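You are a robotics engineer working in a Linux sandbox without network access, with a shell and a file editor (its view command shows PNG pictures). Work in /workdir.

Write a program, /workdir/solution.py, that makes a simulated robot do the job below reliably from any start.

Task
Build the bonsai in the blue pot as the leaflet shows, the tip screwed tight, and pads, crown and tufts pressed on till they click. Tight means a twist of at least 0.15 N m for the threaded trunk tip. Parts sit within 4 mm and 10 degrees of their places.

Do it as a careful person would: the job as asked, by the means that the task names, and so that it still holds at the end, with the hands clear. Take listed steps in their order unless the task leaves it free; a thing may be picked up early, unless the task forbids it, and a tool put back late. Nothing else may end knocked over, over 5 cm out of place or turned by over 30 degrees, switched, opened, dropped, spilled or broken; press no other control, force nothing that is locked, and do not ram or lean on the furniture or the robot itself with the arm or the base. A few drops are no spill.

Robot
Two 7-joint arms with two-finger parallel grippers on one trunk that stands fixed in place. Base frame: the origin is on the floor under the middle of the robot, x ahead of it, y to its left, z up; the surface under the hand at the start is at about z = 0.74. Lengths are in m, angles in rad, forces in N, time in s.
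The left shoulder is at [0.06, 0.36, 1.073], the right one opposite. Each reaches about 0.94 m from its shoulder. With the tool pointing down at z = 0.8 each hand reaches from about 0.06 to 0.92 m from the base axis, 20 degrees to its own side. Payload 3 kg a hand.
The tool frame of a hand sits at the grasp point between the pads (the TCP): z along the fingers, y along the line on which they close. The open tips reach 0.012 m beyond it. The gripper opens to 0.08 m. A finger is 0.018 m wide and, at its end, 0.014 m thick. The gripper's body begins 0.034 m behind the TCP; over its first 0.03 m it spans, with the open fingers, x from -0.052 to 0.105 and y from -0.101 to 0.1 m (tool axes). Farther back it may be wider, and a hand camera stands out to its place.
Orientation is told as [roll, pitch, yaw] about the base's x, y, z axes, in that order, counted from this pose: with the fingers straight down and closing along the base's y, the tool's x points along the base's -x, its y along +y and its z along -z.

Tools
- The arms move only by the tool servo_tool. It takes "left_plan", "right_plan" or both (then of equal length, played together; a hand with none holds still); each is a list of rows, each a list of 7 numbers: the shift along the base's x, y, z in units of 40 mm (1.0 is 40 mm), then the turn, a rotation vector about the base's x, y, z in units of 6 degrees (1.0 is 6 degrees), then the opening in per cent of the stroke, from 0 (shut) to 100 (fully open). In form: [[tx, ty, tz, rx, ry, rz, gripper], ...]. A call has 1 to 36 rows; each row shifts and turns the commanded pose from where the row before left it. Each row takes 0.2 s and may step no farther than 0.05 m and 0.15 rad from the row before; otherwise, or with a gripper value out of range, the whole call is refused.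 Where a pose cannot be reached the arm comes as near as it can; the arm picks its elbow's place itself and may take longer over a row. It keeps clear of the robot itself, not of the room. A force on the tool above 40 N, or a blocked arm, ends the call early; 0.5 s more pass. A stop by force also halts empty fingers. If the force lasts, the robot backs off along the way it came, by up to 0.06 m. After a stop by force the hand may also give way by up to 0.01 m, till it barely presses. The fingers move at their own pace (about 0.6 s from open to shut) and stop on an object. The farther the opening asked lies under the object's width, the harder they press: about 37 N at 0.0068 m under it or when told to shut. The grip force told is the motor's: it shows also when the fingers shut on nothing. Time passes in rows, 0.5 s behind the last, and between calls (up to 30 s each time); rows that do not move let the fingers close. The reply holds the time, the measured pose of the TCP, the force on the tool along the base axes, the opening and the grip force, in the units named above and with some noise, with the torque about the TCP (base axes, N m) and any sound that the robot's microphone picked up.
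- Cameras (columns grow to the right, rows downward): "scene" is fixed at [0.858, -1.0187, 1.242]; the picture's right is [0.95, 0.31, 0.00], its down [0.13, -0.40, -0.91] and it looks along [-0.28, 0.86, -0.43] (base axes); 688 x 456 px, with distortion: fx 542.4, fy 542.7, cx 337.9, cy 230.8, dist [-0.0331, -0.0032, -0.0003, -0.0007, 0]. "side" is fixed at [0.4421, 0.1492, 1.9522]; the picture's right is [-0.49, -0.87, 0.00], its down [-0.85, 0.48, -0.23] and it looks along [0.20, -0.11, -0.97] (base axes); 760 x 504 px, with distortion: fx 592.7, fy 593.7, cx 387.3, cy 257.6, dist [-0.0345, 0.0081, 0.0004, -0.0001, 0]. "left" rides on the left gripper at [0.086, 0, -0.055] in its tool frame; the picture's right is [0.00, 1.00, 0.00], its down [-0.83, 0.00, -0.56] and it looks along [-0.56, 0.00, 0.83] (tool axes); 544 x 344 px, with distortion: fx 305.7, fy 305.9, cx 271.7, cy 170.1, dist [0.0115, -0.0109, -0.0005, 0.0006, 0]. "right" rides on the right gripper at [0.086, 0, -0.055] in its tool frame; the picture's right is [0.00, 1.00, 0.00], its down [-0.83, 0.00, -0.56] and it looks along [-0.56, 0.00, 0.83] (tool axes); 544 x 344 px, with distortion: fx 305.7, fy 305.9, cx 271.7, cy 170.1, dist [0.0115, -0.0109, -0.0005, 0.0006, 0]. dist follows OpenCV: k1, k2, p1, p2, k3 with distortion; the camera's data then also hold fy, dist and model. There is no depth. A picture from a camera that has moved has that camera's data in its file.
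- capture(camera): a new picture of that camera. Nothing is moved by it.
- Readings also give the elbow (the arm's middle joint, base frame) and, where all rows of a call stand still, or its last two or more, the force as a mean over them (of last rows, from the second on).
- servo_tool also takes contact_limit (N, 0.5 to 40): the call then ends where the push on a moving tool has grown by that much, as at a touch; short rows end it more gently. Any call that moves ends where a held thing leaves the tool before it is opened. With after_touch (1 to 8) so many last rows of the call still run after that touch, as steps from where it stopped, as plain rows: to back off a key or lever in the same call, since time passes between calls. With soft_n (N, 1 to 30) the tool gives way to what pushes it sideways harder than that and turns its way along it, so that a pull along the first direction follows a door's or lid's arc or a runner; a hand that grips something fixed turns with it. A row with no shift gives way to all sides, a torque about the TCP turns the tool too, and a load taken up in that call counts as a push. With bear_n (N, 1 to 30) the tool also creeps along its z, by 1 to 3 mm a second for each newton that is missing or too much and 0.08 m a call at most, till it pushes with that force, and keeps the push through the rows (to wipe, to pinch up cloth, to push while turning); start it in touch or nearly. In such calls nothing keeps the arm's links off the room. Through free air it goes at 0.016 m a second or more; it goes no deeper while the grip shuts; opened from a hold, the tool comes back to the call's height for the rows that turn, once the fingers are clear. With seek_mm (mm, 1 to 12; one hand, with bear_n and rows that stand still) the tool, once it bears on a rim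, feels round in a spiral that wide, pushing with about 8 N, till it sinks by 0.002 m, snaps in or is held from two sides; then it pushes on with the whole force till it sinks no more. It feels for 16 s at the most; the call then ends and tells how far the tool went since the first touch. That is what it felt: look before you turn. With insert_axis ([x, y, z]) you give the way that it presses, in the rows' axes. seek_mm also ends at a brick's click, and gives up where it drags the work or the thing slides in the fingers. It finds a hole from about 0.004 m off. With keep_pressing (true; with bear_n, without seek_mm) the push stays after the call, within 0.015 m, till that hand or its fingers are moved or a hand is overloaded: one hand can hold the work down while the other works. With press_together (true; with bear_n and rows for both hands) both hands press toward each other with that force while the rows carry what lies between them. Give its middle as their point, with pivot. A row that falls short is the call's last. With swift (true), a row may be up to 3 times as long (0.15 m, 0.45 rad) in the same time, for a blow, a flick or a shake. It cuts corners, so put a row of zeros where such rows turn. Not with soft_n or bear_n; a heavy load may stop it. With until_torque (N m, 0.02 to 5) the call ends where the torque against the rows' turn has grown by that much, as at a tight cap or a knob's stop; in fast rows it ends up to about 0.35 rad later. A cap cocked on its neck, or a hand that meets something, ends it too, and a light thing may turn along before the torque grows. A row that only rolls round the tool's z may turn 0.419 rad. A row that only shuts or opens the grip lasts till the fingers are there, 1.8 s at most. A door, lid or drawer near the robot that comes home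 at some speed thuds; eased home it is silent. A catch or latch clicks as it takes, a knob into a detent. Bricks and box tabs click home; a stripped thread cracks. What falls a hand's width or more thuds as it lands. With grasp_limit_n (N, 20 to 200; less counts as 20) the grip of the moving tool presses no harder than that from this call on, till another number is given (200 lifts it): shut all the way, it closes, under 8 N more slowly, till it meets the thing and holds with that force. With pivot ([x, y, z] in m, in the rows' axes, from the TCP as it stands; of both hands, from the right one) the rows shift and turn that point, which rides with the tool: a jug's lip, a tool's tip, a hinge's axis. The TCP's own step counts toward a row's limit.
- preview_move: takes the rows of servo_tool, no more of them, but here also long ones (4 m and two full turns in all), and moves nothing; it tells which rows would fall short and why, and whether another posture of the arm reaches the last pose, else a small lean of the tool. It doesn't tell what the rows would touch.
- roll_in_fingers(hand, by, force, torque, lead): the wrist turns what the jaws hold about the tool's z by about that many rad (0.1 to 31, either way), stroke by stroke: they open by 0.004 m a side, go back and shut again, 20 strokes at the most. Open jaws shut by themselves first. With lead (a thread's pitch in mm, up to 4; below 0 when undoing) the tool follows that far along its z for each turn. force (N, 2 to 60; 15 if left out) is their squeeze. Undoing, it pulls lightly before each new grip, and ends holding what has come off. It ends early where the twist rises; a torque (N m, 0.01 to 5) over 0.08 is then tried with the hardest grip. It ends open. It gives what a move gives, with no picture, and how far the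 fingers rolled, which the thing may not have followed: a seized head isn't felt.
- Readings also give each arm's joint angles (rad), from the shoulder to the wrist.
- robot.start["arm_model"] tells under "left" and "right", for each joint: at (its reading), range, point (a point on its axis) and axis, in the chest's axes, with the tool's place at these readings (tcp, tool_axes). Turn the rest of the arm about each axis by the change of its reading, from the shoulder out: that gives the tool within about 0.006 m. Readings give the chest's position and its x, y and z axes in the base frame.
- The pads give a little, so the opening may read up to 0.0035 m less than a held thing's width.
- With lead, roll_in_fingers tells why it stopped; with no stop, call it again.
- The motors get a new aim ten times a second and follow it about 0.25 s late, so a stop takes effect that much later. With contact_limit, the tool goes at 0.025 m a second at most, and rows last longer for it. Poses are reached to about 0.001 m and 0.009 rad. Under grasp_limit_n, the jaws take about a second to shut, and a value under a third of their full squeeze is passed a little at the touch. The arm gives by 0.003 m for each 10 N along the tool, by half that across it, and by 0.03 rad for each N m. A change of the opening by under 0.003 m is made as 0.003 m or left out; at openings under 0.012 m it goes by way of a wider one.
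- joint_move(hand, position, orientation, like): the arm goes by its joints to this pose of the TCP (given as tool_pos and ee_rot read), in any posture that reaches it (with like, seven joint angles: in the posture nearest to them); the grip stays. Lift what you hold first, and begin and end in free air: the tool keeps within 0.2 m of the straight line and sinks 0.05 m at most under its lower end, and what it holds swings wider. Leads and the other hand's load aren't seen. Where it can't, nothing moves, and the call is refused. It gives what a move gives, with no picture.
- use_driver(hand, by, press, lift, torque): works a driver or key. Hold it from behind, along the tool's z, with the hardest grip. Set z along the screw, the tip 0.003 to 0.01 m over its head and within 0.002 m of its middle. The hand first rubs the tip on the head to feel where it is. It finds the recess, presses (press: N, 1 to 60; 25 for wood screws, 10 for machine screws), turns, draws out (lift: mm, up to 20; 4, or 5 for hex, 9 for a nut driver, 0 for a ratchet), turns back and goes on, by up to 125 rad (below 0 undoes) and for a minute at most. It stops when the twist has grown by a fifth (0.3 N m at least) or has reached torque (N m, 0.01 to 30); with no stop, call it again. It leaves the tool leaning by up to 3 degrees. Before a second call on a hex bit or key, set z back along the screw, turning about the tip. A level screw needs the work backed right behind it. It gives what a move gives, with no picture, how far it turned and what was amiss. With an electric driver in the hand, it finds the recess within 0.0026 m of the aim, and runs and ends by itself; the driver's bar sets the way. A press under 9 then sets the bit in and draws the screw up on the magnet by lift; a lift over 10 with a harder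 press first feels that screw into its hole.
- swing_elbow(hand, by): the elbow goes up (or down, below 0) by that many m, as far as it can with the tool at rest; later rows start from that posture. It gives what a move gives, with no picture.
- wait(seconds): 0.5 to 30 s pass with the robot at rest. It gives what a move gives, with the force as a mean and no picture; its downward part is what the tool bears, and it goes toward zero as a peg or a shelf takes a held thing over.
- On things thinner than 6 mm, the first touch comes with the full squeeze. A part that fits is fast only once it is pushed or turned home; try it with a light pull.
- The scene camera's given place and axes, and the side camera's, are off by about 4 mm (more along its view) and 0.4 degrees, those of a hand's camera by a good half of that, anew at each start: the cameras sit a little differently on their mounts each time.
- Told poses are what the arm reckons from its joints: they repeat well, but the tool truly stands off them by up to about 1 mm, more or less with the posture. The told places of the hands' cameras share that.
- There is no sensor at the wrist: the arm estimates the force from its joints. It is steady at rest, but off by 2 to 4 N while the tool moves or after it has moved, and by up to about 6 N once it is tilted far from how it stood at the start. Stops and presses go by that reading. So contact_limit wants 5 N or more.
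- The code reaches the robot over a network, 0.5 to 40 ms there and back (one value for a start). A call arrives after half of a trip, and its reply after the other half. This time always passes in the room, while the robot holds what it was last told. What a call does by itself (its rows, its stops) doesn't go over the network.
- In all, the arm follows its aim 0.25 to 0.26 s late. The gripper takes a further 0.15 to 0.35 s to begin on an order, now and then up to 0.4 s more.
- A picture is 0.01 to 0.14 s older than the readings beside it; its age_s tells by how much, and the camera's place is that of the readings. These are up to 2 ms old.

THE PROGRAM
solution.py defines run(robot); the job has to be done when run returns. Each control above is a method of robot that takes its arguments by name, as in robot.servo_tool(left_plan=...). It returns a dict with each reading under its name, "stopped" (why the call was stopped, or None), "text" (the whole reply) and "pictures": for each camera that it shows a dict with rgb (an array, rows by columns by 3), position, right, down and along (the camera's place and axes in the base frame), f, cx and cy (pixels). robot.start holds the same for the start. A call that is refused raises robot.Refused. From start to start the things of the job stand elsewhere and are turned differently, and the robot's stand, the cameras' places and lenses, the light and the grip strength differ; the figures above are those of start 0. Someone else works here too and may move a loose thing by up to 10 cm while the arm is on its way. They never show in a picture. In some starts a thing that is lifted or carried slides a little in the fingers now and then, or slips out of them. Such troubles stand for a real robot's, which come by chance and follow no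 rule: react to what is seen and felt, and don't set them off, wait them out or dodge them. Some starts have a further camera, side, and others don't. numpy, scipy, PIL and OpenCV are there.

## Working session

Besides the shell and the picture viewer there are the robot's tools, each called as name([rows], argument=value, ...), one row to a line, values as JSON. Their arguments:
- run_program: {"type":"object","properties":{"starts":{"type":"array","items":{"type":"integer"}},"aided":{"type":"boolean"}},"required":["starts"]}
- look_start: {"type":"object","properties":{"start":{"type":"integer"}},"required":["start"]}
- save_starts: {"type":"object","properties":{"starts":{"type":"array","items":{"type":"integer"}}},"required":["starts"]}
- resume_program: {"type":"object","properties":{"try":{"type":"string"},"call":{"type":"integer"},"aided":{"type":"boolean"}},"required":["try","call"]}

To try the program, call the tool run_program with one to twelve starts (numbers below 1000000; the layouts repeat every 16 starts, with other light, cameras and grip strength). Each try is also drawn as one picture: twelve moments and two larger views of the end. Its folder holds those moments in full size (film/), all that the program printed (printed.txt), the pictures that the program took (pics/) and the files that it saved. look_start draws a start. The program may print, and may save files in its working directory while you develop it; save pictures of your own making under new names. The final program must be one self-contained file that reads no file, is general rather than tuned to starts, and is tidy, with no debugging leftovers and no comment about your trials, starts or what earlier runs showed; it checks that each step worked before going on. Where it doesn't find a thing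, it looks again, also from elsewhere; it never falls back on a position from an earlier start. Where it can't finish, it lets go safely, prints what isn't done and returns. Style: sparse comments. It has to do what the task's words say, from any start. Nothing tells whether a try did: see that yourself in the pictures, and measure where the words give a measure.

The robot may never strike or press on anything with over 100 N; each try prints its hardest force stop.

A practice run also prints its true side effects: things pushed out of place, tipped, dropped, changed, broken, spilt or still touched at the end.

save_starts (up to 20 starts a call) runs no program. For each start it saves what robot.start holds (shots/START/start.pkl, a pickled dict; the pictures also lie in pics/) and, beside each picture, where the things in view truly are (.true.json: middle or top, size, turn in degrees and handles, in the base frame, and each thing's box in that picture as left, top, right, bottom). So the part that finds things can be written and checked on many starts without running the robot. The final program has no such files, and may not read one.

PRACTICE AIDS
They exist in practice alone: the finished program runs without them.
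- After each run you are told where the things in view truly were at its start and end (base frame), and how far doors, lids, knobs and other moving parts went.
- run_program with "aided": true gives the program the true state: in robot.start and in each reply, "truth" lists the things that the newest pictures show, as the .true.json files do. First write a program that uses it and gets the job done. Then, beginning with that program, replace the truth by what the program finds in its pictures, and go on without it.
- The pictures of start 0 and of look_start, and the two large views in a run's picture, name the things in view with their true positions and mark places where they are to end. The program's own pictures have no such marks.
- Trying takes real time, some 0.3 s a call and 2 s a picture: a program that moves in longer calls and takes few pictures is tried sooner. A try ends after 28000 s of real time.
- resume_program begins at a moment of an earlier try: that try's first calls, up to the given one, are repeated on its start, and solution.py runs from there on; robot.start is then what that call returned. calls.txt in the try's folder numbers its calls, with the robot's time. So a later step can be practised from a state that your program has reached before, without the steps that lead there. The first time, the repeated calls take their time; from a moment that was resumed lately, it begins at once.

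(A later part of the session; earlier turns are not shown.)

```bash
cd /workdir; cat src/a_*.py src/b_*.py
```

```text
"""Builds the cloud bonsai kit with two arms, guided by the hand cameras."""
from collections import Counter
from copy import copy
from functools import cache, cached_property
from itertools import combinations, product

import cv2
import numpy as np
from scipy.interpolate import CubicSpline
from scipy.optimize import linear_sum_assignment
from scipy.spatial.distance import cdist
from scipy.spatial.transform import Rotation

MM = 1e-3
UP = np.array([0.0, 0.0, 1.0])
DOWNWARD = np.diag([-1.0, 1.0, -1.0])
HANDS = ("left", "right")


# ---------------------------------------------------------------- geometry

def unit(v):
    v = np.asarray(v, float)
    return v / np.maximum(np.linalg.norm(v, axis=-1, keepdims=True), 1e-12)


def norm(v):
    return float(np.linalg.norm(v))


def turn(rotvec):
    return cv2.Rodrigues(np.asarray(rotvec, float))[0]


def rotvec(R):
    return Rotation.from_matrix(R).as_rotvec()


def yawed(angle):
    return turn(UP * angle)


def align(a, b):
    """The smallest turn that takes direction a to direction b."""
    axis = np.cross(unit(a), unit(b))
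    return turn(unit(axis) * np.arctan2(norm(axis), unit(a) @ unit(b)))


def pose(R=None, p=(0, 0, 0)):
    T = np.eye(4)
    T[:3, 3] = p
    if R is not None:
        T[:3, :3] = R
    return T


def inverse(T):
    return pose(T[:3, :3].T, -T[:3, :3].T @ T[:3, 3])


def apply(T, points):
    return np.asarray(points, float) @ T[:3, :3].T + T[:3, 3]


def shifted(T, by):
    return pose(T[:3, :3], T[:3, 3] + by)


def nudged(T, step):
    """T shifted by step[:3] and turned about its origin by step[3:]."""
    return pose(turn(step[3:]) @ T[:3, :3], T[:3, 3] + step[:3])


def swung(T, centre, angle):
    """T turned about the upright through a point."""
    return pose(yawed(angle), centre - yawed(angle) @ centre) @ T


def difference(A, B):
    """The shift and turn that take pose B to pose A."""
    return np.r_[A[:3, 3] - B[:3, 3], rotvec(A[:3, :3] @ B[:3, :3].T)]


def untwisted(T, like):
    """T with its turn about its own z taken from `like`."""
    return pose(align(like[:3, 2], T[:3, 2]) @ like[:3, :3], T[:3, 3])


def facing(place, yaw=0.0, pitch=0.0):
    """A tool pose, in degrees from straight down; a negative pitch lifts the camera's side."""
    return pose(yawed(np.radians(yaw)) @ turn([0, -np.radians(pitch), 0]) @ DOWNWARD, place)


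def heading(v):
    return float(np.arctan2(v[1], v[0]))


def tilt_of(T):
    return float(np.arccos(np.clip(T[2, 2], -1, 1)))


def ring(x, y, z, r, n=16):
    a = np.arange(n) * 2 * np.pi / n
    return np.c_[x + r * np.cos(a), y + r * np.sin(a), np.full(n, z)]


# ---------------------------------------------------------------- the kit (mm; built parts share the pot's axes)

BARK, DISC, HOLE, PEG, RIM, IN_MOSS, STEEL, LEAF, BLOSSOM, STONE, FINGER, BLANK = range(1, 13)
# The mix of red, green and blue in which a material stands out; all zero means any contrast.
MATERIALS = {m: np.array(mix, float) for m, mix in {
    BARK: (0.8, -1.5, -0.2), DISC: (0.4, 0.3, 0.4), HOLE: (-0.4, -0.3, -0.4), PEG: (-1.5, 1.5, 0),
    RIM: (0, -1, 1), IN_MOSS: (0, -1, 1), STEEL: (0, 0, 0), LEAF: (-0.6, 0, -0.2), BLOSSOM: (0.5, -1, 0),
    STONE: (0, 0, 0), FINGER: (-0.33, -0.33, -0.33)}.items()}
# How far a material's contour strays from its model, in mm.
ROUGHNESS = np.array([1, 0.7, 0.1, 0.1, 0.2, 0.5, 0.2, 0.3, 1.5, 1.5, 0.8, 0.2, 1]) * MM
COVERS = [(DISC, BARK), (HOLE, DISC), (PEG, BARK), (STEEL, IN_MOSS), (STEEL, RIM), (PEG, IN_MOSS), (STEEL, DISC),
          (STEEL, HOLE), (STEEL, BARK)]

SECTION_HEIGHT, SECTION_PITCH = 25.5, 26.0
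PEG_FOOT, PEG_LENGTH = 28.0, 9.0
# foot and top as (x, y, radius), the coloured disc's radius, and each twig's nodes up to its peg
SECTIONS = {
    "red": ((0, 0, 20.9), (-4, 0, 18.8), 16.65,
            [[(-21, 4, 13.5), (-50, 6, 11), (-72, 25, 10.6), (-85, 32, 19), (-88, 33, 25)],
             [(-21, 4, 13.5), (-51, 7, 10.6), (-82, -14.6, 9), (-99, -24, 18), (-104, -25, 25)]]),
    "yellow": ((-4, 0, 18.9), (4, -1, 17.4), 15.28,
               [[(17, 1, 13), (52, -3, 10.5), (82, -15.5, 9.3), (100, -21.5, 17.5), (104, -22, 25)],
                [(17, -1, 13), (48, -3.5, 10.8), (69.7, 22.5, 9.6), (81.5, 33, 18.4), (86, 34, 25)]]),
    "blue": ((4, -1, 17.7), (2, 3, 16.1), 13.85,
             [[(0, 13, 13), (5, 39, 10.7), (18.7, 59, 9.7), (26, 71.3, 17.5), (27, 74, 25)],
              [(1, 13, 13), (4, 39, 10.2), (-19, 56, 9.2), (-29.7, 66.5, 17.5), (-30, 70, 25)]]),
    "white": ((2, 3, 16.1), (-3, 0, 14.8), 12.55,
              [[(-11, -1, 13), (-32, 0.2, 10.5), (-44, -4.6, 10.5), (-54, -7.4, 17.2), (-56, -8, 25)]]),
    "orange": ((-3, 0, 14.9), (0, 0, 13.1), 10.83,
               [[(11, -1, 12.7), (26, -8.6, 12), (43, -7.7, 12), (49.3, -6.8, 18), (52, -8, 25)]]),
}
POT_HALF = (105, 70)
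MOSS, RIM_TOP, STUMP_TOP, ROD_TOP, STUD_TOP = 43.5, 47.0, 57.5, 186.0, 198.7
ROD = (-8, 16)
HOLLOW_DEPTH = 6.0
HOLLOWS = {"large rock": (66, -34, 16.7), "medium rock": (74, 28, 13.65), "small rock": (-72, -36, 10.65)}
TUFT_PEGS = [(24, -40, 46.3), (-36, -40, 46.3)]
# (height, radius) pairs of the round parts
PROFILES = {
    "large rock": [(0, 15), (10, 15.5), (18, 16.7), (28, 14.3), (36, 9), (40, 3)],
    "medium rock": [(0, 12), (8, 12.3), (14, 13.5), (22, 11.5), (28, 7.3), (31, 2.3)],
    "small rock": [(0, 9), (7, 9.3), (12, 10.8), (18, 9.5), (23.5, 6), (26, 2)],
    "tuft": [(0, 9.6), (5.4, 13.9), (10.7, 14.1), (17.2, 11.6), (21.4, 4.9)],
    "pad": [(0, 21), (6, 25.9), (12, 25.3), (19, 20.9), (23.9, 7)],
    "crown": [(0, 23), (7, 29), (15, 29), (25, 23), (32, 8)],
    "tip": [(0, 13), (15.2, 12.8), (26.2, 7.2), (30, 4)],
}
LEAFY = ("tuft", "pad", "crown")
TIP_PEG_FOOT = 30.0
LEAFLET_WIDTH = 0.42
# the pegs and rests on the wooden board, from its middle
BOARD_PEGS = [(-98, -99), (-98, -4), (-98, 96), (57, -85), (57, 96)]
BOARD_RESTS = [(-61, -105), (-49, -10), (-49, 90)]


class Model:
    """A body as convex pieces, each a material and its corner points; higher pieces cover lower ones."""

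    def __init__(self, pieces):
        pieces = sorted(pieces, key=lambda piece: piece[1][:, 2].max())
        self.points = np.vstack([points for _, points in pieces]) * MM
        ends = np.cumsum([0] + [len(points) for _, points in pieces])
        self.pieces = [(m, np.arange(ends[i], ends[i + 1])) for i, (m, _) in enumerate(pieces)]

    def bodies(self, T):
        return [apply(T, self.points[index]) for _, index in self.pieces]


def box(x0, x1, y0, y1, z0, z1):
    return np.array([[x, y, z] for x in (x0, x1) for y in (y0, y1) for z in (z0, z1)], float)


def lathe(x, y, profile, n=16):
    return np.vstack([ring(x, y, z, r, n) for z, r in profile])


def twig_line(nodes, n=12):
    line = CubicSpline(np.linspace(0, 1, len(nodes)), nodes, bc_type="natural")(np.linspace(0, 1, n + 1))
    return line, np.linspace(5.8, 2.8, n + 1)


def twig_pieces(nodes):
    line, radii = twig_line(nodes)
    along = unit(np.gradient(line, axis=0))
    side = unit(np.cross(UP, line[-1] - line[0]))
    side = unit(side - along * (along @ side)[:, None])
    circle = ring(0, 0, 0, 1, 12)
    rings = line[:, None] + radii[:, None, None] * (side[:, None] * circle[:, :1]
                                                    + np.cross(along, side)[:, None] * circle[:, 1:2])
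    return [(BARK, np.vstack(rings[i:i + 2])) for i in range(len(line) - 1)]


def peg_pieces(x, y, z):
    return [(BARK, lathe(x, y, [(z - 3.3, 5.9), (z, 5.9)])),
            (PEG, lathe(x, y, [(z, 2.04), (z + PEG_LENGTH - 1.1, 2.04), (z + PEG_LENGTH - 0.1, 1.04)], 12))]


def section_pieces(name):
    foot, top, disc, twigs = SECTIONS[name]
    h = SECTION_HEIGHT
    pieces = [(BARK, np.vstack([ring(foot[0], foot[1], 0, foot[2]), ring(top[0], top[1], h - 0.1, top[2])])),
              (DISC, ring(top[0], top[1], h, disc, 32))]
    pieces.append((HOLE, box(-4.11, 4.11, -4.11, 4.11, h + 0.02, h + 0.02)))
    for nodes in twigs:
        pieces += twig_pieces(nodes) + peg_pieces(*nodes[-1][:2], PEG_FOOT)
    return pieces


def rod_pieces(above):
    x, y = ROD
    return [(STEEL, box(x - 4, x + 4, y - 4, y + 4, above, ROD_TOP)),
            (STEEL, lathe(x, y, [(ROD_TOP, 2.9), (STUD_TOP - 1, 2.9), (STUD_TOP, 1.9)]))]


def tray_pieces():
    (x, y), wall, rim = POT_HALF, 5.8, RIM_TOP
    pieces = []
    for s in (-1, 1):
        pieces.append((RIM, np.vstack([box(12 - x, x - 12, s * (y - wall), s * (y - wall), MOSS, rim),
                                       box(12 - x, x - 12, s * y, s * y, rim, rim)])))
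        pieces.append((RIM, np.vstack([box(s * (x - wall), s * (x - wall), 12 - y, y - 12, MOSS, rim),
                                       box(s * x, s * x, 12 - y, y - 12, rim, rim)])))
        pieces += [(BLANK, box(s * (x - 14), s * (x + 2), t * (y - 14), t * (y + 2), MOSS, rim + 1)) for t in (-1, 1)]
    pieces += [(IN_MOSS, ring(hx, hy, MOSS, r, 32)) for hx, hy, r in HOLLOWS.values()]
    for px, py, pz in TUFT_PEGS:
        pieces += [(IN_MOSS, lathe(px, py, [(MOSS, 5.75), (pz, 5.75)])),
                   (BLANK, lathe(px, py, [(pz, 2), (pz + PEG_LENGTH, 2)]))]
    return pieces + [(IN_MOSS, lathe(*ROD, [(MOSS, 28.5), (STUMP_TOP, 20.9)]))]


def part_pieces(kind):
    if kind in SECTIONS:
        return section_pieces(kind)
    if kind == "tip":
        return [(BARK, lathe(0, 0, PROFILES[kind][:3])), (BARK, lathe(0, 0, PROFILES[kind][2:]))] + peg_pieces(
            0, 0, TIP_PEG_FOOT)
    material = STONE if kind in HOLLOWS else BLOSSOM if kind == "tuft" else LEAF
    return [(material, lathe(0, 0, PROFILES[kind], 24))]


def finger_pieces(width):
    """Both fingers in the tool frame, in m."""
    pieces = []
    for s in (-1, 1):
        inner = s * width / 2 / MM
        tip = box(-9.5, 9.5, inner, inner + s * 15, -10, 12)
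        shank = np.vstack([box(-10, 10, inner + s * 4, inner + s * 15, -10, -10),
                           box(-11, 11, inner + s * 14, inner + s * 27, -50, -26)])
        pieces += [tip * MM, shank * MM]
    return pieces


def finger_model(width):
    """The fingers' edges that their own camera sees against the table."""
    y, pieces = width / 2 / MM, []
    for s in (-1, 1):
        pieces += [(FINGER, box(8.61, 8.61, s * (y + 1), s * (y + 9.61), -6.05, 9.27)),
                   (FINGER, box(-8.61, 8.61, s * (y + 1), s * (y + 8.38), -6.05, -6.05)),
                   (BLANK, box(-10, 10, s * (y - 2), s * (y + 2.5), -9, 11))]
    return Model(pieces)


def balls_at(points, radius):
    points = np.reshape(points, (-1, 3))
    return np.c_[points, np.broadcast_to(radius, len(points))]


def spaced(corners, step):
    """Points along the line through the corners."""
    corners = np.asarray(corners, float)
    run = np.r_[0, np.cumsum(np.linalg.norm(np.diff(corners, axis=0), axis=1))]
    at = np.linspace(0, run[-1], int(run[-1] / step) + 2)
    return np.column_stack([np.interp(at, run, column) for column in corners.T])


def shell_balls(x, y, profile):
    rings = [ring(x, y, z - 2, max(r - 2, 0), int(r) + 1) for z, r in spaced([*profile, (profile[-1][0], 0)], 7)]
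    return balls_at(np.vstack(rings), 3)


def peg_balls(x, y, z):
    return np.array([[x, y, z - 3, 6], [x, y, z + 3, 2.5], [x, y, z + PEG_LENGTH - 2, 2.5]])


def twig_balls(name):
    return np.vstack([balls for nodes in SECTIONS[name][3]
                      for balls in (balls_at(*twig_line(nodes, 18)), peg_balls(*nodes[-1][:2], PEG_FOOT))]) * MM


def part_balls(kind):
    if kind in SECTIONS:
        foot, top = SECTIONS[kind][:2]
        body = [shell_balls(*foot[:2], [(3, foot[2]), (10, foot[2])]),
                shell_balls(*top[:2], [(17, top[2]), (SECTION_HEIGHT, top[2])])]
        return np.vstack([np.vstack(body) * MM, twig_balls(kind)])
    pegs = [peg_balls(0, 0, TIP_PEG_FOOT)] if kind == "tip" else []
    return np.vstack([shell_balls(0, 0, PROFILES[kind]), *pegs]) * MM


def pot_balls():
    x, y = np.array(POT_HALF) - 3
    walls = [spaced([(x, y, z), (-x, y, z), (-x, -y, z), (x, -y, z), (x, y, z)], 8) for z in (14, 29, RIM_TOP - 3)]
    moss = [spaced([(9 - x, row, MOSS - 3), (x - 9, row, MOSS - 3)], 13) for row in np.arange(9 - y, y, 13)]
    return np.vstack([balls_at(np.vstack(walls + moss), 3.3), shell_balls(*ROD, [(MOSS, 28.5), (STUMP_TOP, 21)]),
                      balls_at(spaced([(*ROD, STUMP_TOP), (*ROD, ROD_TOP - 4)], 4), 5.4),
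                      balls_at(spaced([(*ROD, ROD_TOP), (*ROD, STUD_TOP - 2.5)], 3), 3.2),
                      *(peg_balls(*peg) for peg in TUFT_PEGS)]) * MM


def board_balls():
    pegs = [[x, y, z, 3.5] for x, y in BOARD_PEGS for z in (2, 7)]
    rests = [[x + dx, y + dy, 2, 3.5] for x, y in BOARD_RESTS for dx in (-2, 2) for dy in (-9, -3, 3, 9)]
    return np.array(pegs + rests) * MM


class Step:
    """One part's place in the pot's frame, how far above it the part enters, and the section that bears it."""

    def __init__(self, kind, place, entry, on=None):
        self.kind, self.place, self.entry, self.on = kind, pose(None, np.array(place) * MM), entry * MM, on
        self.name = kind + " section" * (kind in SECTIONS) + (f" on the {on.name}" if on else "")
        self.askew = 0.0  # a section's turn within its play on the rod

    @property
    def seat(self):
        return swung(self.place, np.r_[ROD, 0] * MM, (self.on or self).askew)


def leaflet_steps():
    rocks = [Step(kind, (x, y, MOSS - HOLLOW_DEPTH), HOLLOW_DEPTH) for kind, (x, y, _) in HOLLOWS.items()]
    tufts = [Step("tuft", peg, PEG_LENGTH) for peg in TUFT_PEGS]
    levels = STUMP_TOP + SECTION_PITCH * np.arange(len(SECTIONS) + 1)
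    trunk = [Step(name, (*ROD, z), STUD_TOP - z) for name, z in zip([*SECTIONS, "tip"], levels)]
    pads = [Step("pad", (*np.add(ROD, nodes[-1][:2]), z + PEG_FOOT), PEG_LENGTH, section)
            for section, z in zip(trunk[:-1], levels) for nodes in SECTIONS[section.kind][3]]
    return rocks + tufts + trunk + pads + [Step("crown", (*ROD, levels[-1] + TIP_PEG_FOOT), PEG_LENGTH, trunk[-1])]


KINDS = [*SECTIONS, *PROFILES]
MODELS = {kind: Model(part_pieces(kind)) for kind in KINDS}
BALLS = {kind: part_balls(kind) for kind in KINDS}
POT_BALLS = pot_balls()
```

```bash
cd /workdir; cat src/c_*.py src/d_*.py
```

```text
# ---------------------------------------------------------------- pictures and edge fitting

MOUNT_SPREAD = np.array([0.003, 0.003, 0.003, 0.005, 0.005, 0.005, 0.0015])


def ramp(x, low, high):
    return np.clip((x - low) / (high - low), 0, 1)


def stone_colour(view, red, blue, bright):
    """Greyer than the table round about, and not in deep shade."""
    around = [cv2.resize(cv2.medianBlur(np.uint8(np.clip(x[::3, ::3], 0, 255)), 31), x.shape[::-1]).astype(np.float32)
              for x in (blue * 250 + 128, bright * 150)]
    greyer = blue - np.maximum((around[0] - 128) / 250, -0.02)
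    return ramp(greyer, 0.02, 0.06) * ramp(np.abs(red), 0.16, 0.1) * ramp(bright * 150 / (around[1] + 1), 0.55, 0.75)


COLOURS = {
    "table": lambda view, r, b, v: ramp(np.abs(r), 0.2, 0.12) * ramp(np.abs(b - 0.06), 0.26, 0.18) * ramp(v, 0.5, 0.65),
    "board": lambda view, r, b, v: ramp(np.abs(r - 0.2), 0.2, 0.14) * ramp(np.abs(b + 0.4), 0.28, 0.22) * ramp(v, 0.5, 0.65),
    "rim": lambda view, r, b, v: ramp(b - r, 0.15, 0.4) * ramp(r, 0, -0.1),
    "leaf": lambda view, r, b, v: ramp(r, -0.12, -0.26) * ramp(b, 0, -0.12),
    "lime": lambda view, r, b, v: ramp(r, -0.12, -0.26) * ramp(b - r, -0.05, -0.3),
    "pad": lambda view, r, b, v: view.layer("leaf") * (1 - view.layer("lime")),
    "tuft": lambda view, r, b, v: ramp(r, 0.22, 0.38) * ramp(b, 0.16, 0.27),
    "bark": lambda view, r, b, v: ramp(v, 0.68, 0.48) * ramp(r - b, 0.05, 0.17) * ramp(r, 0, 0.1),
    "red": lambda view, r, b, v: ramp(r, 0.6, 0.8) * ramp(np.abs(b), 0.27, 0.17) * ramp(v, 0.35, 0.5),
    "yellow": lambda view, r, b, v: ramp(b, -0.55, -0.75) * ramp(np.abs(r - 0.05), 0.25, 0.15) * ramp(v, 0.45, 0.6),
    "blue": lambda view, r, b, v: ramp(b, 0.3, 0.48) * ramp(r, -0.15, -0.28) * ramp(v, 0.4, 0.55),
    "orange": lambda view, r, b, v: ramp(r, 0.33, 0.48) * ramp(b, -0.25, -0.42) * ramp(v, 0.45, 0.6),
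    "white": lambda view, r, b, v: ramp(np.abs(r + 0.02), 0.18, 0.1) * ramp(b, -0.02, 0.06) * ramp(v, 0.6, 0.9),
    "stone": stone_colour,
}


class View:
    """A picture with its camera; `mount` is the hand's shared correction of the told camera pose."""

    def __init__(self, picture, mount, gain, tool, width, load=None):
        self.rgb = cv2.GaussianBlur(np.asarray(picture["rgb"], np.float32), (0, 0), 0.6)
        self.size = np.array(self.rgb.shape[1::-1])
        axes = np.array([picture[k] for k in ("right", "down", "along")], float).T
        self.told = pose(Rotation.from_matrix(axes).as_matrix(), picture["position"])
        self.told_focal = np.array([picture["f"], picture.get("fy", picture["f"])], float)
        self.centre = np.array([picture["cx"], picture["cy"]], float)
        self.dist = np.array(picture.get("dist", np.zeros(5)), float)
        self.mount, self.gain, self.tool, self.width, self.load = mount, gain, tool, width, load
        self.layers = {}

    @property
    def camera(self):
        return self.told @ nudged(np.eye(4), self.mount[:6])

    @property
    def focal(self):
        return self.told_focal * (1 + self.mount[6])

    def local(self, points):
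        camera = self.camera
        return (np.asarray(points, float) - camera[:3, 3]) @ camera[:3, :3]

    def project(self, points):
        q = self.local(points)
        z = np.maximum(q[..., 2], 1e-3)
        x, y = q[..., 0] / z, q[..., 1] / z
        k1, k2, p1, p2, k3 = self.dist
        r2 = np.minimum(x * x + y * y, 1.5)
        k = 1 + r2 * (k1 + r2 * (k2 + r2 * k3))
        xy = np.stack([x * k + 2 * p1 * x * y + p2 * (r2 + 2 * x * x),
                       y * k + 2 * p2 * x * y + p1 * (r2 + 2 * y * y)], -1)
        return xy * self.focal + self.centre

    def rays(self, pixels):
        matrix = np.array([[self.focal[0], 0, self.centre[0]], [0, self.focal[1], self.centre[1]], [0, 0, 1]])
        xy = cv2.undistortPoints(np.asarray(pixels, float).reshape(-1, 1, 2), matrix, self.dist).reshape(-1, 2)
        return unit(np.c_[xy, np.ones(len(xy))] @ self.camera[:3, :3].T)

    def at_height(self, pixels, z):
        rays, eye = self.rays(pixels), self.camera[:3, 3]
        return eye + rays * ((z - eye[2]) / np.minimum(rays[:, 2], -0.05))[:, None]

    def inside(self, uv, margin=2):
        return np.all((uv >= margin) & (uv <= self.size - 1 - margin), -1)

    def sample(self, uv, image=None):
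        image = self.rgb if image is None else image
        grid = np.asarray(uv, np.float32).reshape(len(uv), -1, 2)
        values = cv2.remap(image, grid, None, cv2.INTER_LINEAR, borderMode=cv2.BORDER_REPLICATE)
        return values.reshape(uv.shape[:-1] + image.shape[2:])

    def paint(self, canvas, points, value):
        if np.all(self.local(points)[:, 2] > 0.005):
            corners = np.clip(self.project(points), -3000, 3000).astype(np.float32)
            cv2.fillConvexPoly(canvas, np.int32(cv2.convexHull(corners) * 16), value, shift=4)

    @cached_property
    def colour(self):
        """Redness, blueness and brightness, all against the table's."""
        rgb = self.rgb * np.float32(self.gain) + 0.03
        return np.log(rgb[..., 0] / rgb[..., 1]), np.log(rgb[..., 2] / rgb[..., 1]), rgb.max(-1)

    def layer(self, name):
        """How well each pixel has the named colour, from 0 to 1."""
        if name not in self.layers:
            self.layers[name] = COLOURS[name](self, *self.colour)
        return self.layers[name]

    def mask(self, bodies=()):
        """The pixels behind the hand's own fingers, what they hold, and the given convex bodies."""
        bodies = [*bodies, *(apply(self.tool, piece) for piece in finger_pieces(self.width))]
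        if self.load is not None:
            kind, hold = self.load
            bodies += MODELS[kind].bodies(self.tool @ hold)
        mask = np.zeros(self.rgb.shape[:2], np.uint8)
        for body in bodies:
            self.paint(mask, body, 1)
        return cv2.dilate(mask, np.ones((9, 9), np.uint8)) > 0

    def from_tool(self):
        """The same picture in the tool's frame, with the load unmasked."""
        view = copy(self)
        view.told, view.tool, view.load = inverse(self.tool) @ self.told, np.eye(4), None
        return view


def outline(view, model, T, hidden=None, spacing=2.5):
    """Visible contour samples of a model: (corner a, corner b, blend, image normal, material)."""
    world = apply(T, model.points)
    uv = view.project(world)
    ahead = view.local(world)[:, 2] > 0.005
    layer = np.zeros(view.rgb.shape[:2], np.uint8)
    found = []
    for material, index in model.pieces:
        if not ahead[index].all() or np.abs(uv[index]).max() > 3000:
            continue
        hull = index[cv2.convexHull(uv[index].astype(np.float32), returnPoints=False).ravel()]
        cv2.fillConvexPoly(layer, np.int32(uv[hull] * 16), material, shift=4)
        if material == BLANK:
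            continue
        after = np.roll(hull, -1)
        side = uv[after] - uv[hull]
        length = np.linalg.norm(side, axis=1) + 1e-9
        ends = np.cumsum(length)
        along = np.arange(spacing / 2, ends[-1], spacing)
        k = np.searchsorted(ends, along)
        normal = side[k, ::-1] / length[k, None] * [1, -1]
        found.append((hull[k], after[k], 1 - (ends[k] - along) / length[k], normal, np.full(len(k), material)))
    if not found:
        return None
    a, b, blend, normal, material = (np.concatenate(x) for x in zip(*found))
    at = uv[a] + (uv[b] - uv[a]) * blend[:, None]
    keep = view.inside(at, 4)
    inner, outer = (np.int32(np.clip(at + normal * s, 0, view.size - 1) + 0.5) for s in (-1.5, 2))
    keep &= (layer[inner[:, 1], inner[:, 0]] == material) & (layer[outer[:, 1], outer[:, 0]] != material)
    beyond = layer[outer[:, 1], outer[:, 0]]
    keep &= beyond != BLANK
    for covering, covered in COVERS:
        keep &= (material != covered) | (beyond != covering)
    if hidden is not None:
        keep &= ~hidden[inner[:, 1], inner[:, 0]] & ~hidden[outer[:, 1], outer[:, 0]]
    return tuple(x[keep] for x in (a, b, blend, normal, material)) if keep.any() else None


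def edge_strength(view, at, normal, material, offsets):
    """How much like the material's border the picture looks at each offset along the normals."""
    steps = np.r_[offsets[0] - 1, offsets[0] - 0.5, offsets, offsets[-1] + 0.5, offsets[-1] + 1]
    line = at[:, None] + normal[:, None] * steps[:, None]
    across = normal[:, None, ::-1] * [1, -1]
    colour = sum(view.sample(line + across * k) for k in (-1, 0, 1)) / 3
    change = colour[:, :-4] - colour[:, 4:]
    level = (colour[:, :-4] + colour[:, 4:]).mean(-1) / 2 + 25
    strength = np.zeros(change.shape[:2])
    for m in np.unique(material):
        rows, mix = material == m, MATERIALS[m]
        strength[rows] = change[rows] @ mix if np.any(mix) else np.linalg.norm(change[rows], axis=-1) * 0.6
    return strength, level


def find_edges(view, at, normal, material, reach):
    """The nearest clear border along each normal: (pixels, weights)."""
    offsets = np.arange(-reach, reach + 0.1, 0.5)
    strength, level = edge_strength(view, at, normal, material, offsets)
    peak = (strength[:, 1:-1] >= strength[:, :-2]) & (strength[:, 1:-1] > strength[:, 2:])
    contrast = (strength / level)[:, 1:-1]
    merit = peak * np.clip(contrast, 0, 0.5) * np.exp(-0.5 * (offsets[1:-1] / (0.7 * reach)) ** 2)
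    best, rows = merit.argmax(1), np.arange(len(at))
    low, mid, high = (strength[rows, best + k] for k in range(3))
    offset = offsets[best + 1] + 0.25 * (high - low) / np.maximum(2 * mid - low - high, 1e-6)
    weight = (merit[rows, best] > 0) * np.clip((contrast[rows, best] - 0.03) / 0.12, 0, 1)
    return at + normal * np.where(weight > 0, offset, 0)[:, None], weight


class Fit:
    """A fitted pose, and for each contour sample its material and whether it was seen."""

    def __init__(self, T, material=(), seen=(), latest=0):
        self.T, self.material, self.seen, self.latest = T, np.array(material), np.array(seen), latest

    def share(self, *materials):
        seen = self.seen[np.isin(self.material, materials)] if materials else self.seen
        return float(seen.mean()) if len(seen) else 0.0

    def belied(self, least):
        """Whether the latest picture should show the contour but shows less than that share of it."""
        return self.latest > 15 and self.seen[-self.latest:].mean() < least


def fit_pose(model, start, views, spread, reaches=(6, 4, 3, 2), hidden=None, mounts=(), fingers=False):
    """Slides the model's contours onto the pictures' edges.

    spread is the doubt about the start (shift, turn); `mounts` are refined too, if asked with the fingers' help."""
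    T = start
    hidden = hidden or [view.mask() for view in views]
    spread = np.concatenate([spread] + [MOUNT_SPREAD] * len(mounts))
    for reach in reaches:
        blocks = [edge_equations(view, model, T, mask, reach, mounts) for view, mask in zip(views, hidden)]
        blocks += [edge_equations(view.from_tool(), finger_model(view.width), None, None, reach, mounts)
                   for view in views if fingers]
        blocks = [block for block in blocks if block is not None]
        if not blocks:
            return Fit(T)
        J, miss, weight, noise, material = (np.concatenate(x) for x in zip(*blocks))
        offset = np.concatenate([difference(T, start), *mounts])
        step = np.zeros(len(spread))
        for _ in range(5):
            w = (weight / noise) ** 2 / (1 + ((miss + J @ step) / np.maximum(noise, reach / 4)) ** 2) / 4
            step = -np.linalg.solve((J.T * w) @ J + np.diag(spread ** -2), (J.T * w) @ miss + offset / spread ** 2)
        T = nudged(T, step[:6])
        for i, mount in enumerate(mounts):
            mount += step[6 + 7 * i:13 + 7 * i]
    return Fit(T, material, (weight > 0.2) & (np.abs(miss + J @ step) < 1.5 * noise), len(blocks[-1][0]))


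def edge_equations(view, model, T, hidden, reach, mounts):
    """Per contour sample: its miss's derivatives, the miss, its weight, noise and material. No T: a fixed model."""
    steps, T = ([], np.eye(4)) if T is None else (np.eye(6) * 1e-5, T)
    samples = outline(view, model, T, hidden)
    if samples is None:
        return None
    a, b, blend, normal, material = samples
    local = model.points[a] + (model.points[b] - model.points[a]) * blend[:, None]
    at = view.project(apply(T, local))
    noise = np.hypot(0.4, ROUGHNESS[material] * view.focal[0] / view.local(apply(T, local))[:, 2])
    edge, weight = find_edges(view, at, normal, material, max(reach, np.round(2 * np.median(noise))))
    J = np.zeros((len(at), 6 + 7 * len(mounts)))
    for i, step in enumerate(steps):
        J[:, i] = ((view.project(apply(nudged(T, step), local)) - at) * normal).sum(1) / 1e-5
    for k, mount in enumerate(mounts):
        for i in range(7 if mount is view.mount else 0):
            mount[i] += 1e-5
            J[:, 6 + 7 * k + i] = ((view.project(apply(T, local)) - at) * normal).sum(1) / 1e-5
            mount[i] -= 1e-5
    return J, ((at - edge) * normal).sum(1), weight, noise, material


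# ---------------------------------------------------------------- reach and clearance

class Chain:
    """An arm's kinematics, for many postures at once."""

    def __init__(self, model, chest):
        self.at, self.range = np.array(model["at"]), np.array(model["range"])
        self.axis = unit(np.array(model["axis"]) @ chest[:3, :3].T)
        self.point = apply(chest, model["point"])
        self.tool = chest @ pose(Rotation.from_matrix(np.array(model["tool_axes"]).T).as_matrix(), model["tcp"])
        shoulder, elbow, wrist = self.point[[1, 3, 5]]
        self.wrist, self.span = apply(inverse(self.tool), wrist), norm(elbow - shoulder) + norm(wrist - elbow)

    def within_reach(self, goals):
        """A quick test: whether the stretched arm is long enough."""
        shoulder = np.einsum("nji,nj->ni", goals[:, :3, :3], self.point[1] - goals[:, :3, 3])
        aside = np.linalg.norm(shoulder[:, :2], axis=1) - norm(self.wrist[:2])
        return np.hypot(aside, shoulder[:, 2] - self.wrist[2]) < self.span

    def forward(self, q):
        """Tool poses, and each joint's axis and a point on it."""
        T = np.tile(np.eye(4), (len(q), 1, 1))
        axes, points, step = np.zeros((len(q), 7, 3)), np.zeros((len(q), 7, 3)), T.copy()
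        for j, (axis, point) in enumerate(zip(self.axis, self.point)):
            axes[:, j], points[:, j] = T[:, :3, :3] @ axis, T[:, :3, :3] @ point + T[:, :3, 3]
            step[:, :3, :3] = Rotation.from_rotvec(np.outer(q[:, j] - self.at[j], axis)).as_matrix()
            step[:, :3, 3] = point - step[:, :3, :3] @ point
            T = T @ step
        return T @ self.tool, axes, points

    def solve(self, goals, seed=None):
        """Postures for the goals with the elbow up, and how far each keeps from the joints' ends (below 0: missed)."""
        low, high = self.range.T
        q = np.tile(self.at if seed is None else seed, (len(goals), 1))
        for _ in range(30):
            T, axes, points = self.forward(q)
            spin = Rotation.from_matrix(goals[:, :3, :3] @ T[:, :3, :3].transpose(0, 2, 1)).as_rotvec()
            miss = np.c_[goals[:, :3, 3] - T[:, :3, 3], 0.3 * spin]
            J = np.concatenate([np.cross(axes, T[:, None, :3, 3] - points), 0.3 * axes], -1)
            drift = -q * [0, 0, 0.3, 0, 0.05, 0, 0]
            rest = miss - np.einsum("nji,nj->ni", J, drift)
            step = drift + (J @ np.linalg.solve(J.transpose(0, 2, 1) @ J + 4e-4 * np.eye(6), rest[..., None]))[..., 0]
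            q = q + step / np.maximum(np.abs(step[:, :6]).max(1, keepdims=True) / 0.35, 1)
            q[:, :6] = np.clip(q[:, :6], low[:6] + [0, 0, 0, STRAIGHT, 0, 0], high[:6])
        middle = (low[6] + high[6]) / 2
        q[:, 6] = (q[:, 6] - middle + np.pi) % (2 * np.pi) - np.pi + middle
        slack = np.minimum(q - low - [0, 0, 0, STRAIGHT, 0, 0, 0], high - q).min(1)
        missed = np.linalg.norm(miss, axis=1)
        return np.clip(q, low, high), np.where(missed < 0.002, slack, -missed)

    def links(self, q, swivel):
        """Balls that cover the wrist and the forearm, which may stand that far turned about the tool."""
        _, axes, points = self.forward(q)
        wrist, elbow, inward = points[:, 5], points[:, 3], -np.sign(self.point[1, 1]) * axes[:, 5]
        centres = np.stack([wrist + (elbow - wrist) * along + inward * aside for along, aside in FOREARM], 1)
        swing = np.cross(axes[:, 6, None], centres - points[:, 6, None]) * swivel
        centres = np.hstack([centres - swing, centres, centres + swing])
        return np.dstack([centres, np.full(centres.shape[:2], 0.057)])


FOREARM = [(0, 0), (0.25, 0), (0.5, 0), (0.75, 0), (0, 0.07), (0.17, 0.07), (0.35, 0.05)]  # share of its length, m inward
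STRAIGHT = 0.42  # the elbow's reading, above its lower end, at full stretch
# The hand in the tool frame, as boxes (x0, x1, y0, y1, z0, z1) with a rounding radius, in mm.
HAND_BOXES = [(-20, 20, -101, 101, -45, -34, 0), (-27, 27, -102, 102, -60, -45, 0), (-32, 32, -103, 103, -107, -60, 0),
              (-53, -28, -16, 16, -85, -44, 0), (73, 106, -16, 16, -86, -50, 0), (28, 55, -8, 8, -102, -78, 0),
              (55, 80, -8, 8, -92, -68, 0), (-25, 25, -92, 92, -140, -107, 0), (0, 0, 0, 0, -215, -112, 46)]


def hand_boxes(width):
    """The middles, half sizes and radii of the fingers' and the hand's boxes."""
    y = width / 2 / MM
    fingers = [(-x, x, *sorted((s * (y + y0), s * (y + y1))), z0, z1, 0) for s in (-1, 1)
               for x, y0, y1, z0, z1 in ((9.5, 0, 15, -10, 12), (10, 4, 21, -20, -10), (11, 8, 27, -34, -20))]
    boxes = np.array(fingers + HAND_BOXES, float) * MM
    return (boxes[:, 1:6:2] + boxes[:, 0:6:2]) / 2, (boxes[:, 1:6:2] - boxes[:, 0:6:2]) / 2, boxes[:, 6]


def placed(T, balls):
    return np.c_[apply(T, balls[:, :3]), balls[:, 3]]


def hand_height(tools, width):
    """For each tool pose, the height of the hand's lowest point."""
    centre, half, radius = hand_boxes(width)
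    up = tools[:, 2, :3]
    return (tools[:, 2, 3, None] + up @ centre.T - np.abs(up) @ half.T - radius).min(1)


def hand_gap(tools, width, balls):
    """For each tool pose, the least distance from the hand to the balls."""
    centre, half, radius = hand_boxes(width)
    gap = np.full(len(tools), 0.1)
    for i, T in enumerate(tools):
        local = (balls[:, :3] - T[:3, 3]) @ T[:3, :3]
        near = np.all(np.abs(local - [0.026, 0, -0.125]) < np.array([0.12, 0.145, 0.18]) + balls[:, 3:], 1)
        if near.any():
            outside = np.abs(local[near, None] - centre) - half
            depth = np.linalg.norm(np.maximum(outside, 0), axis=-1) + np.minimum(outside.max(-1), 0)
            gap[i] = (depth - radius - balls[near, 3:]).min()
    return gap


def ball_gap(movers, balls):
    """For each set of moving balls, its least distance to the fixed ones."""
    if not len(balls):
        return np.full(len(movers), 0.1)
    return np.array([(cdist(m[:, :3], balls[:, :3]) - m[:, 3:] - balls[:, 3]).min() for m in movers])
```

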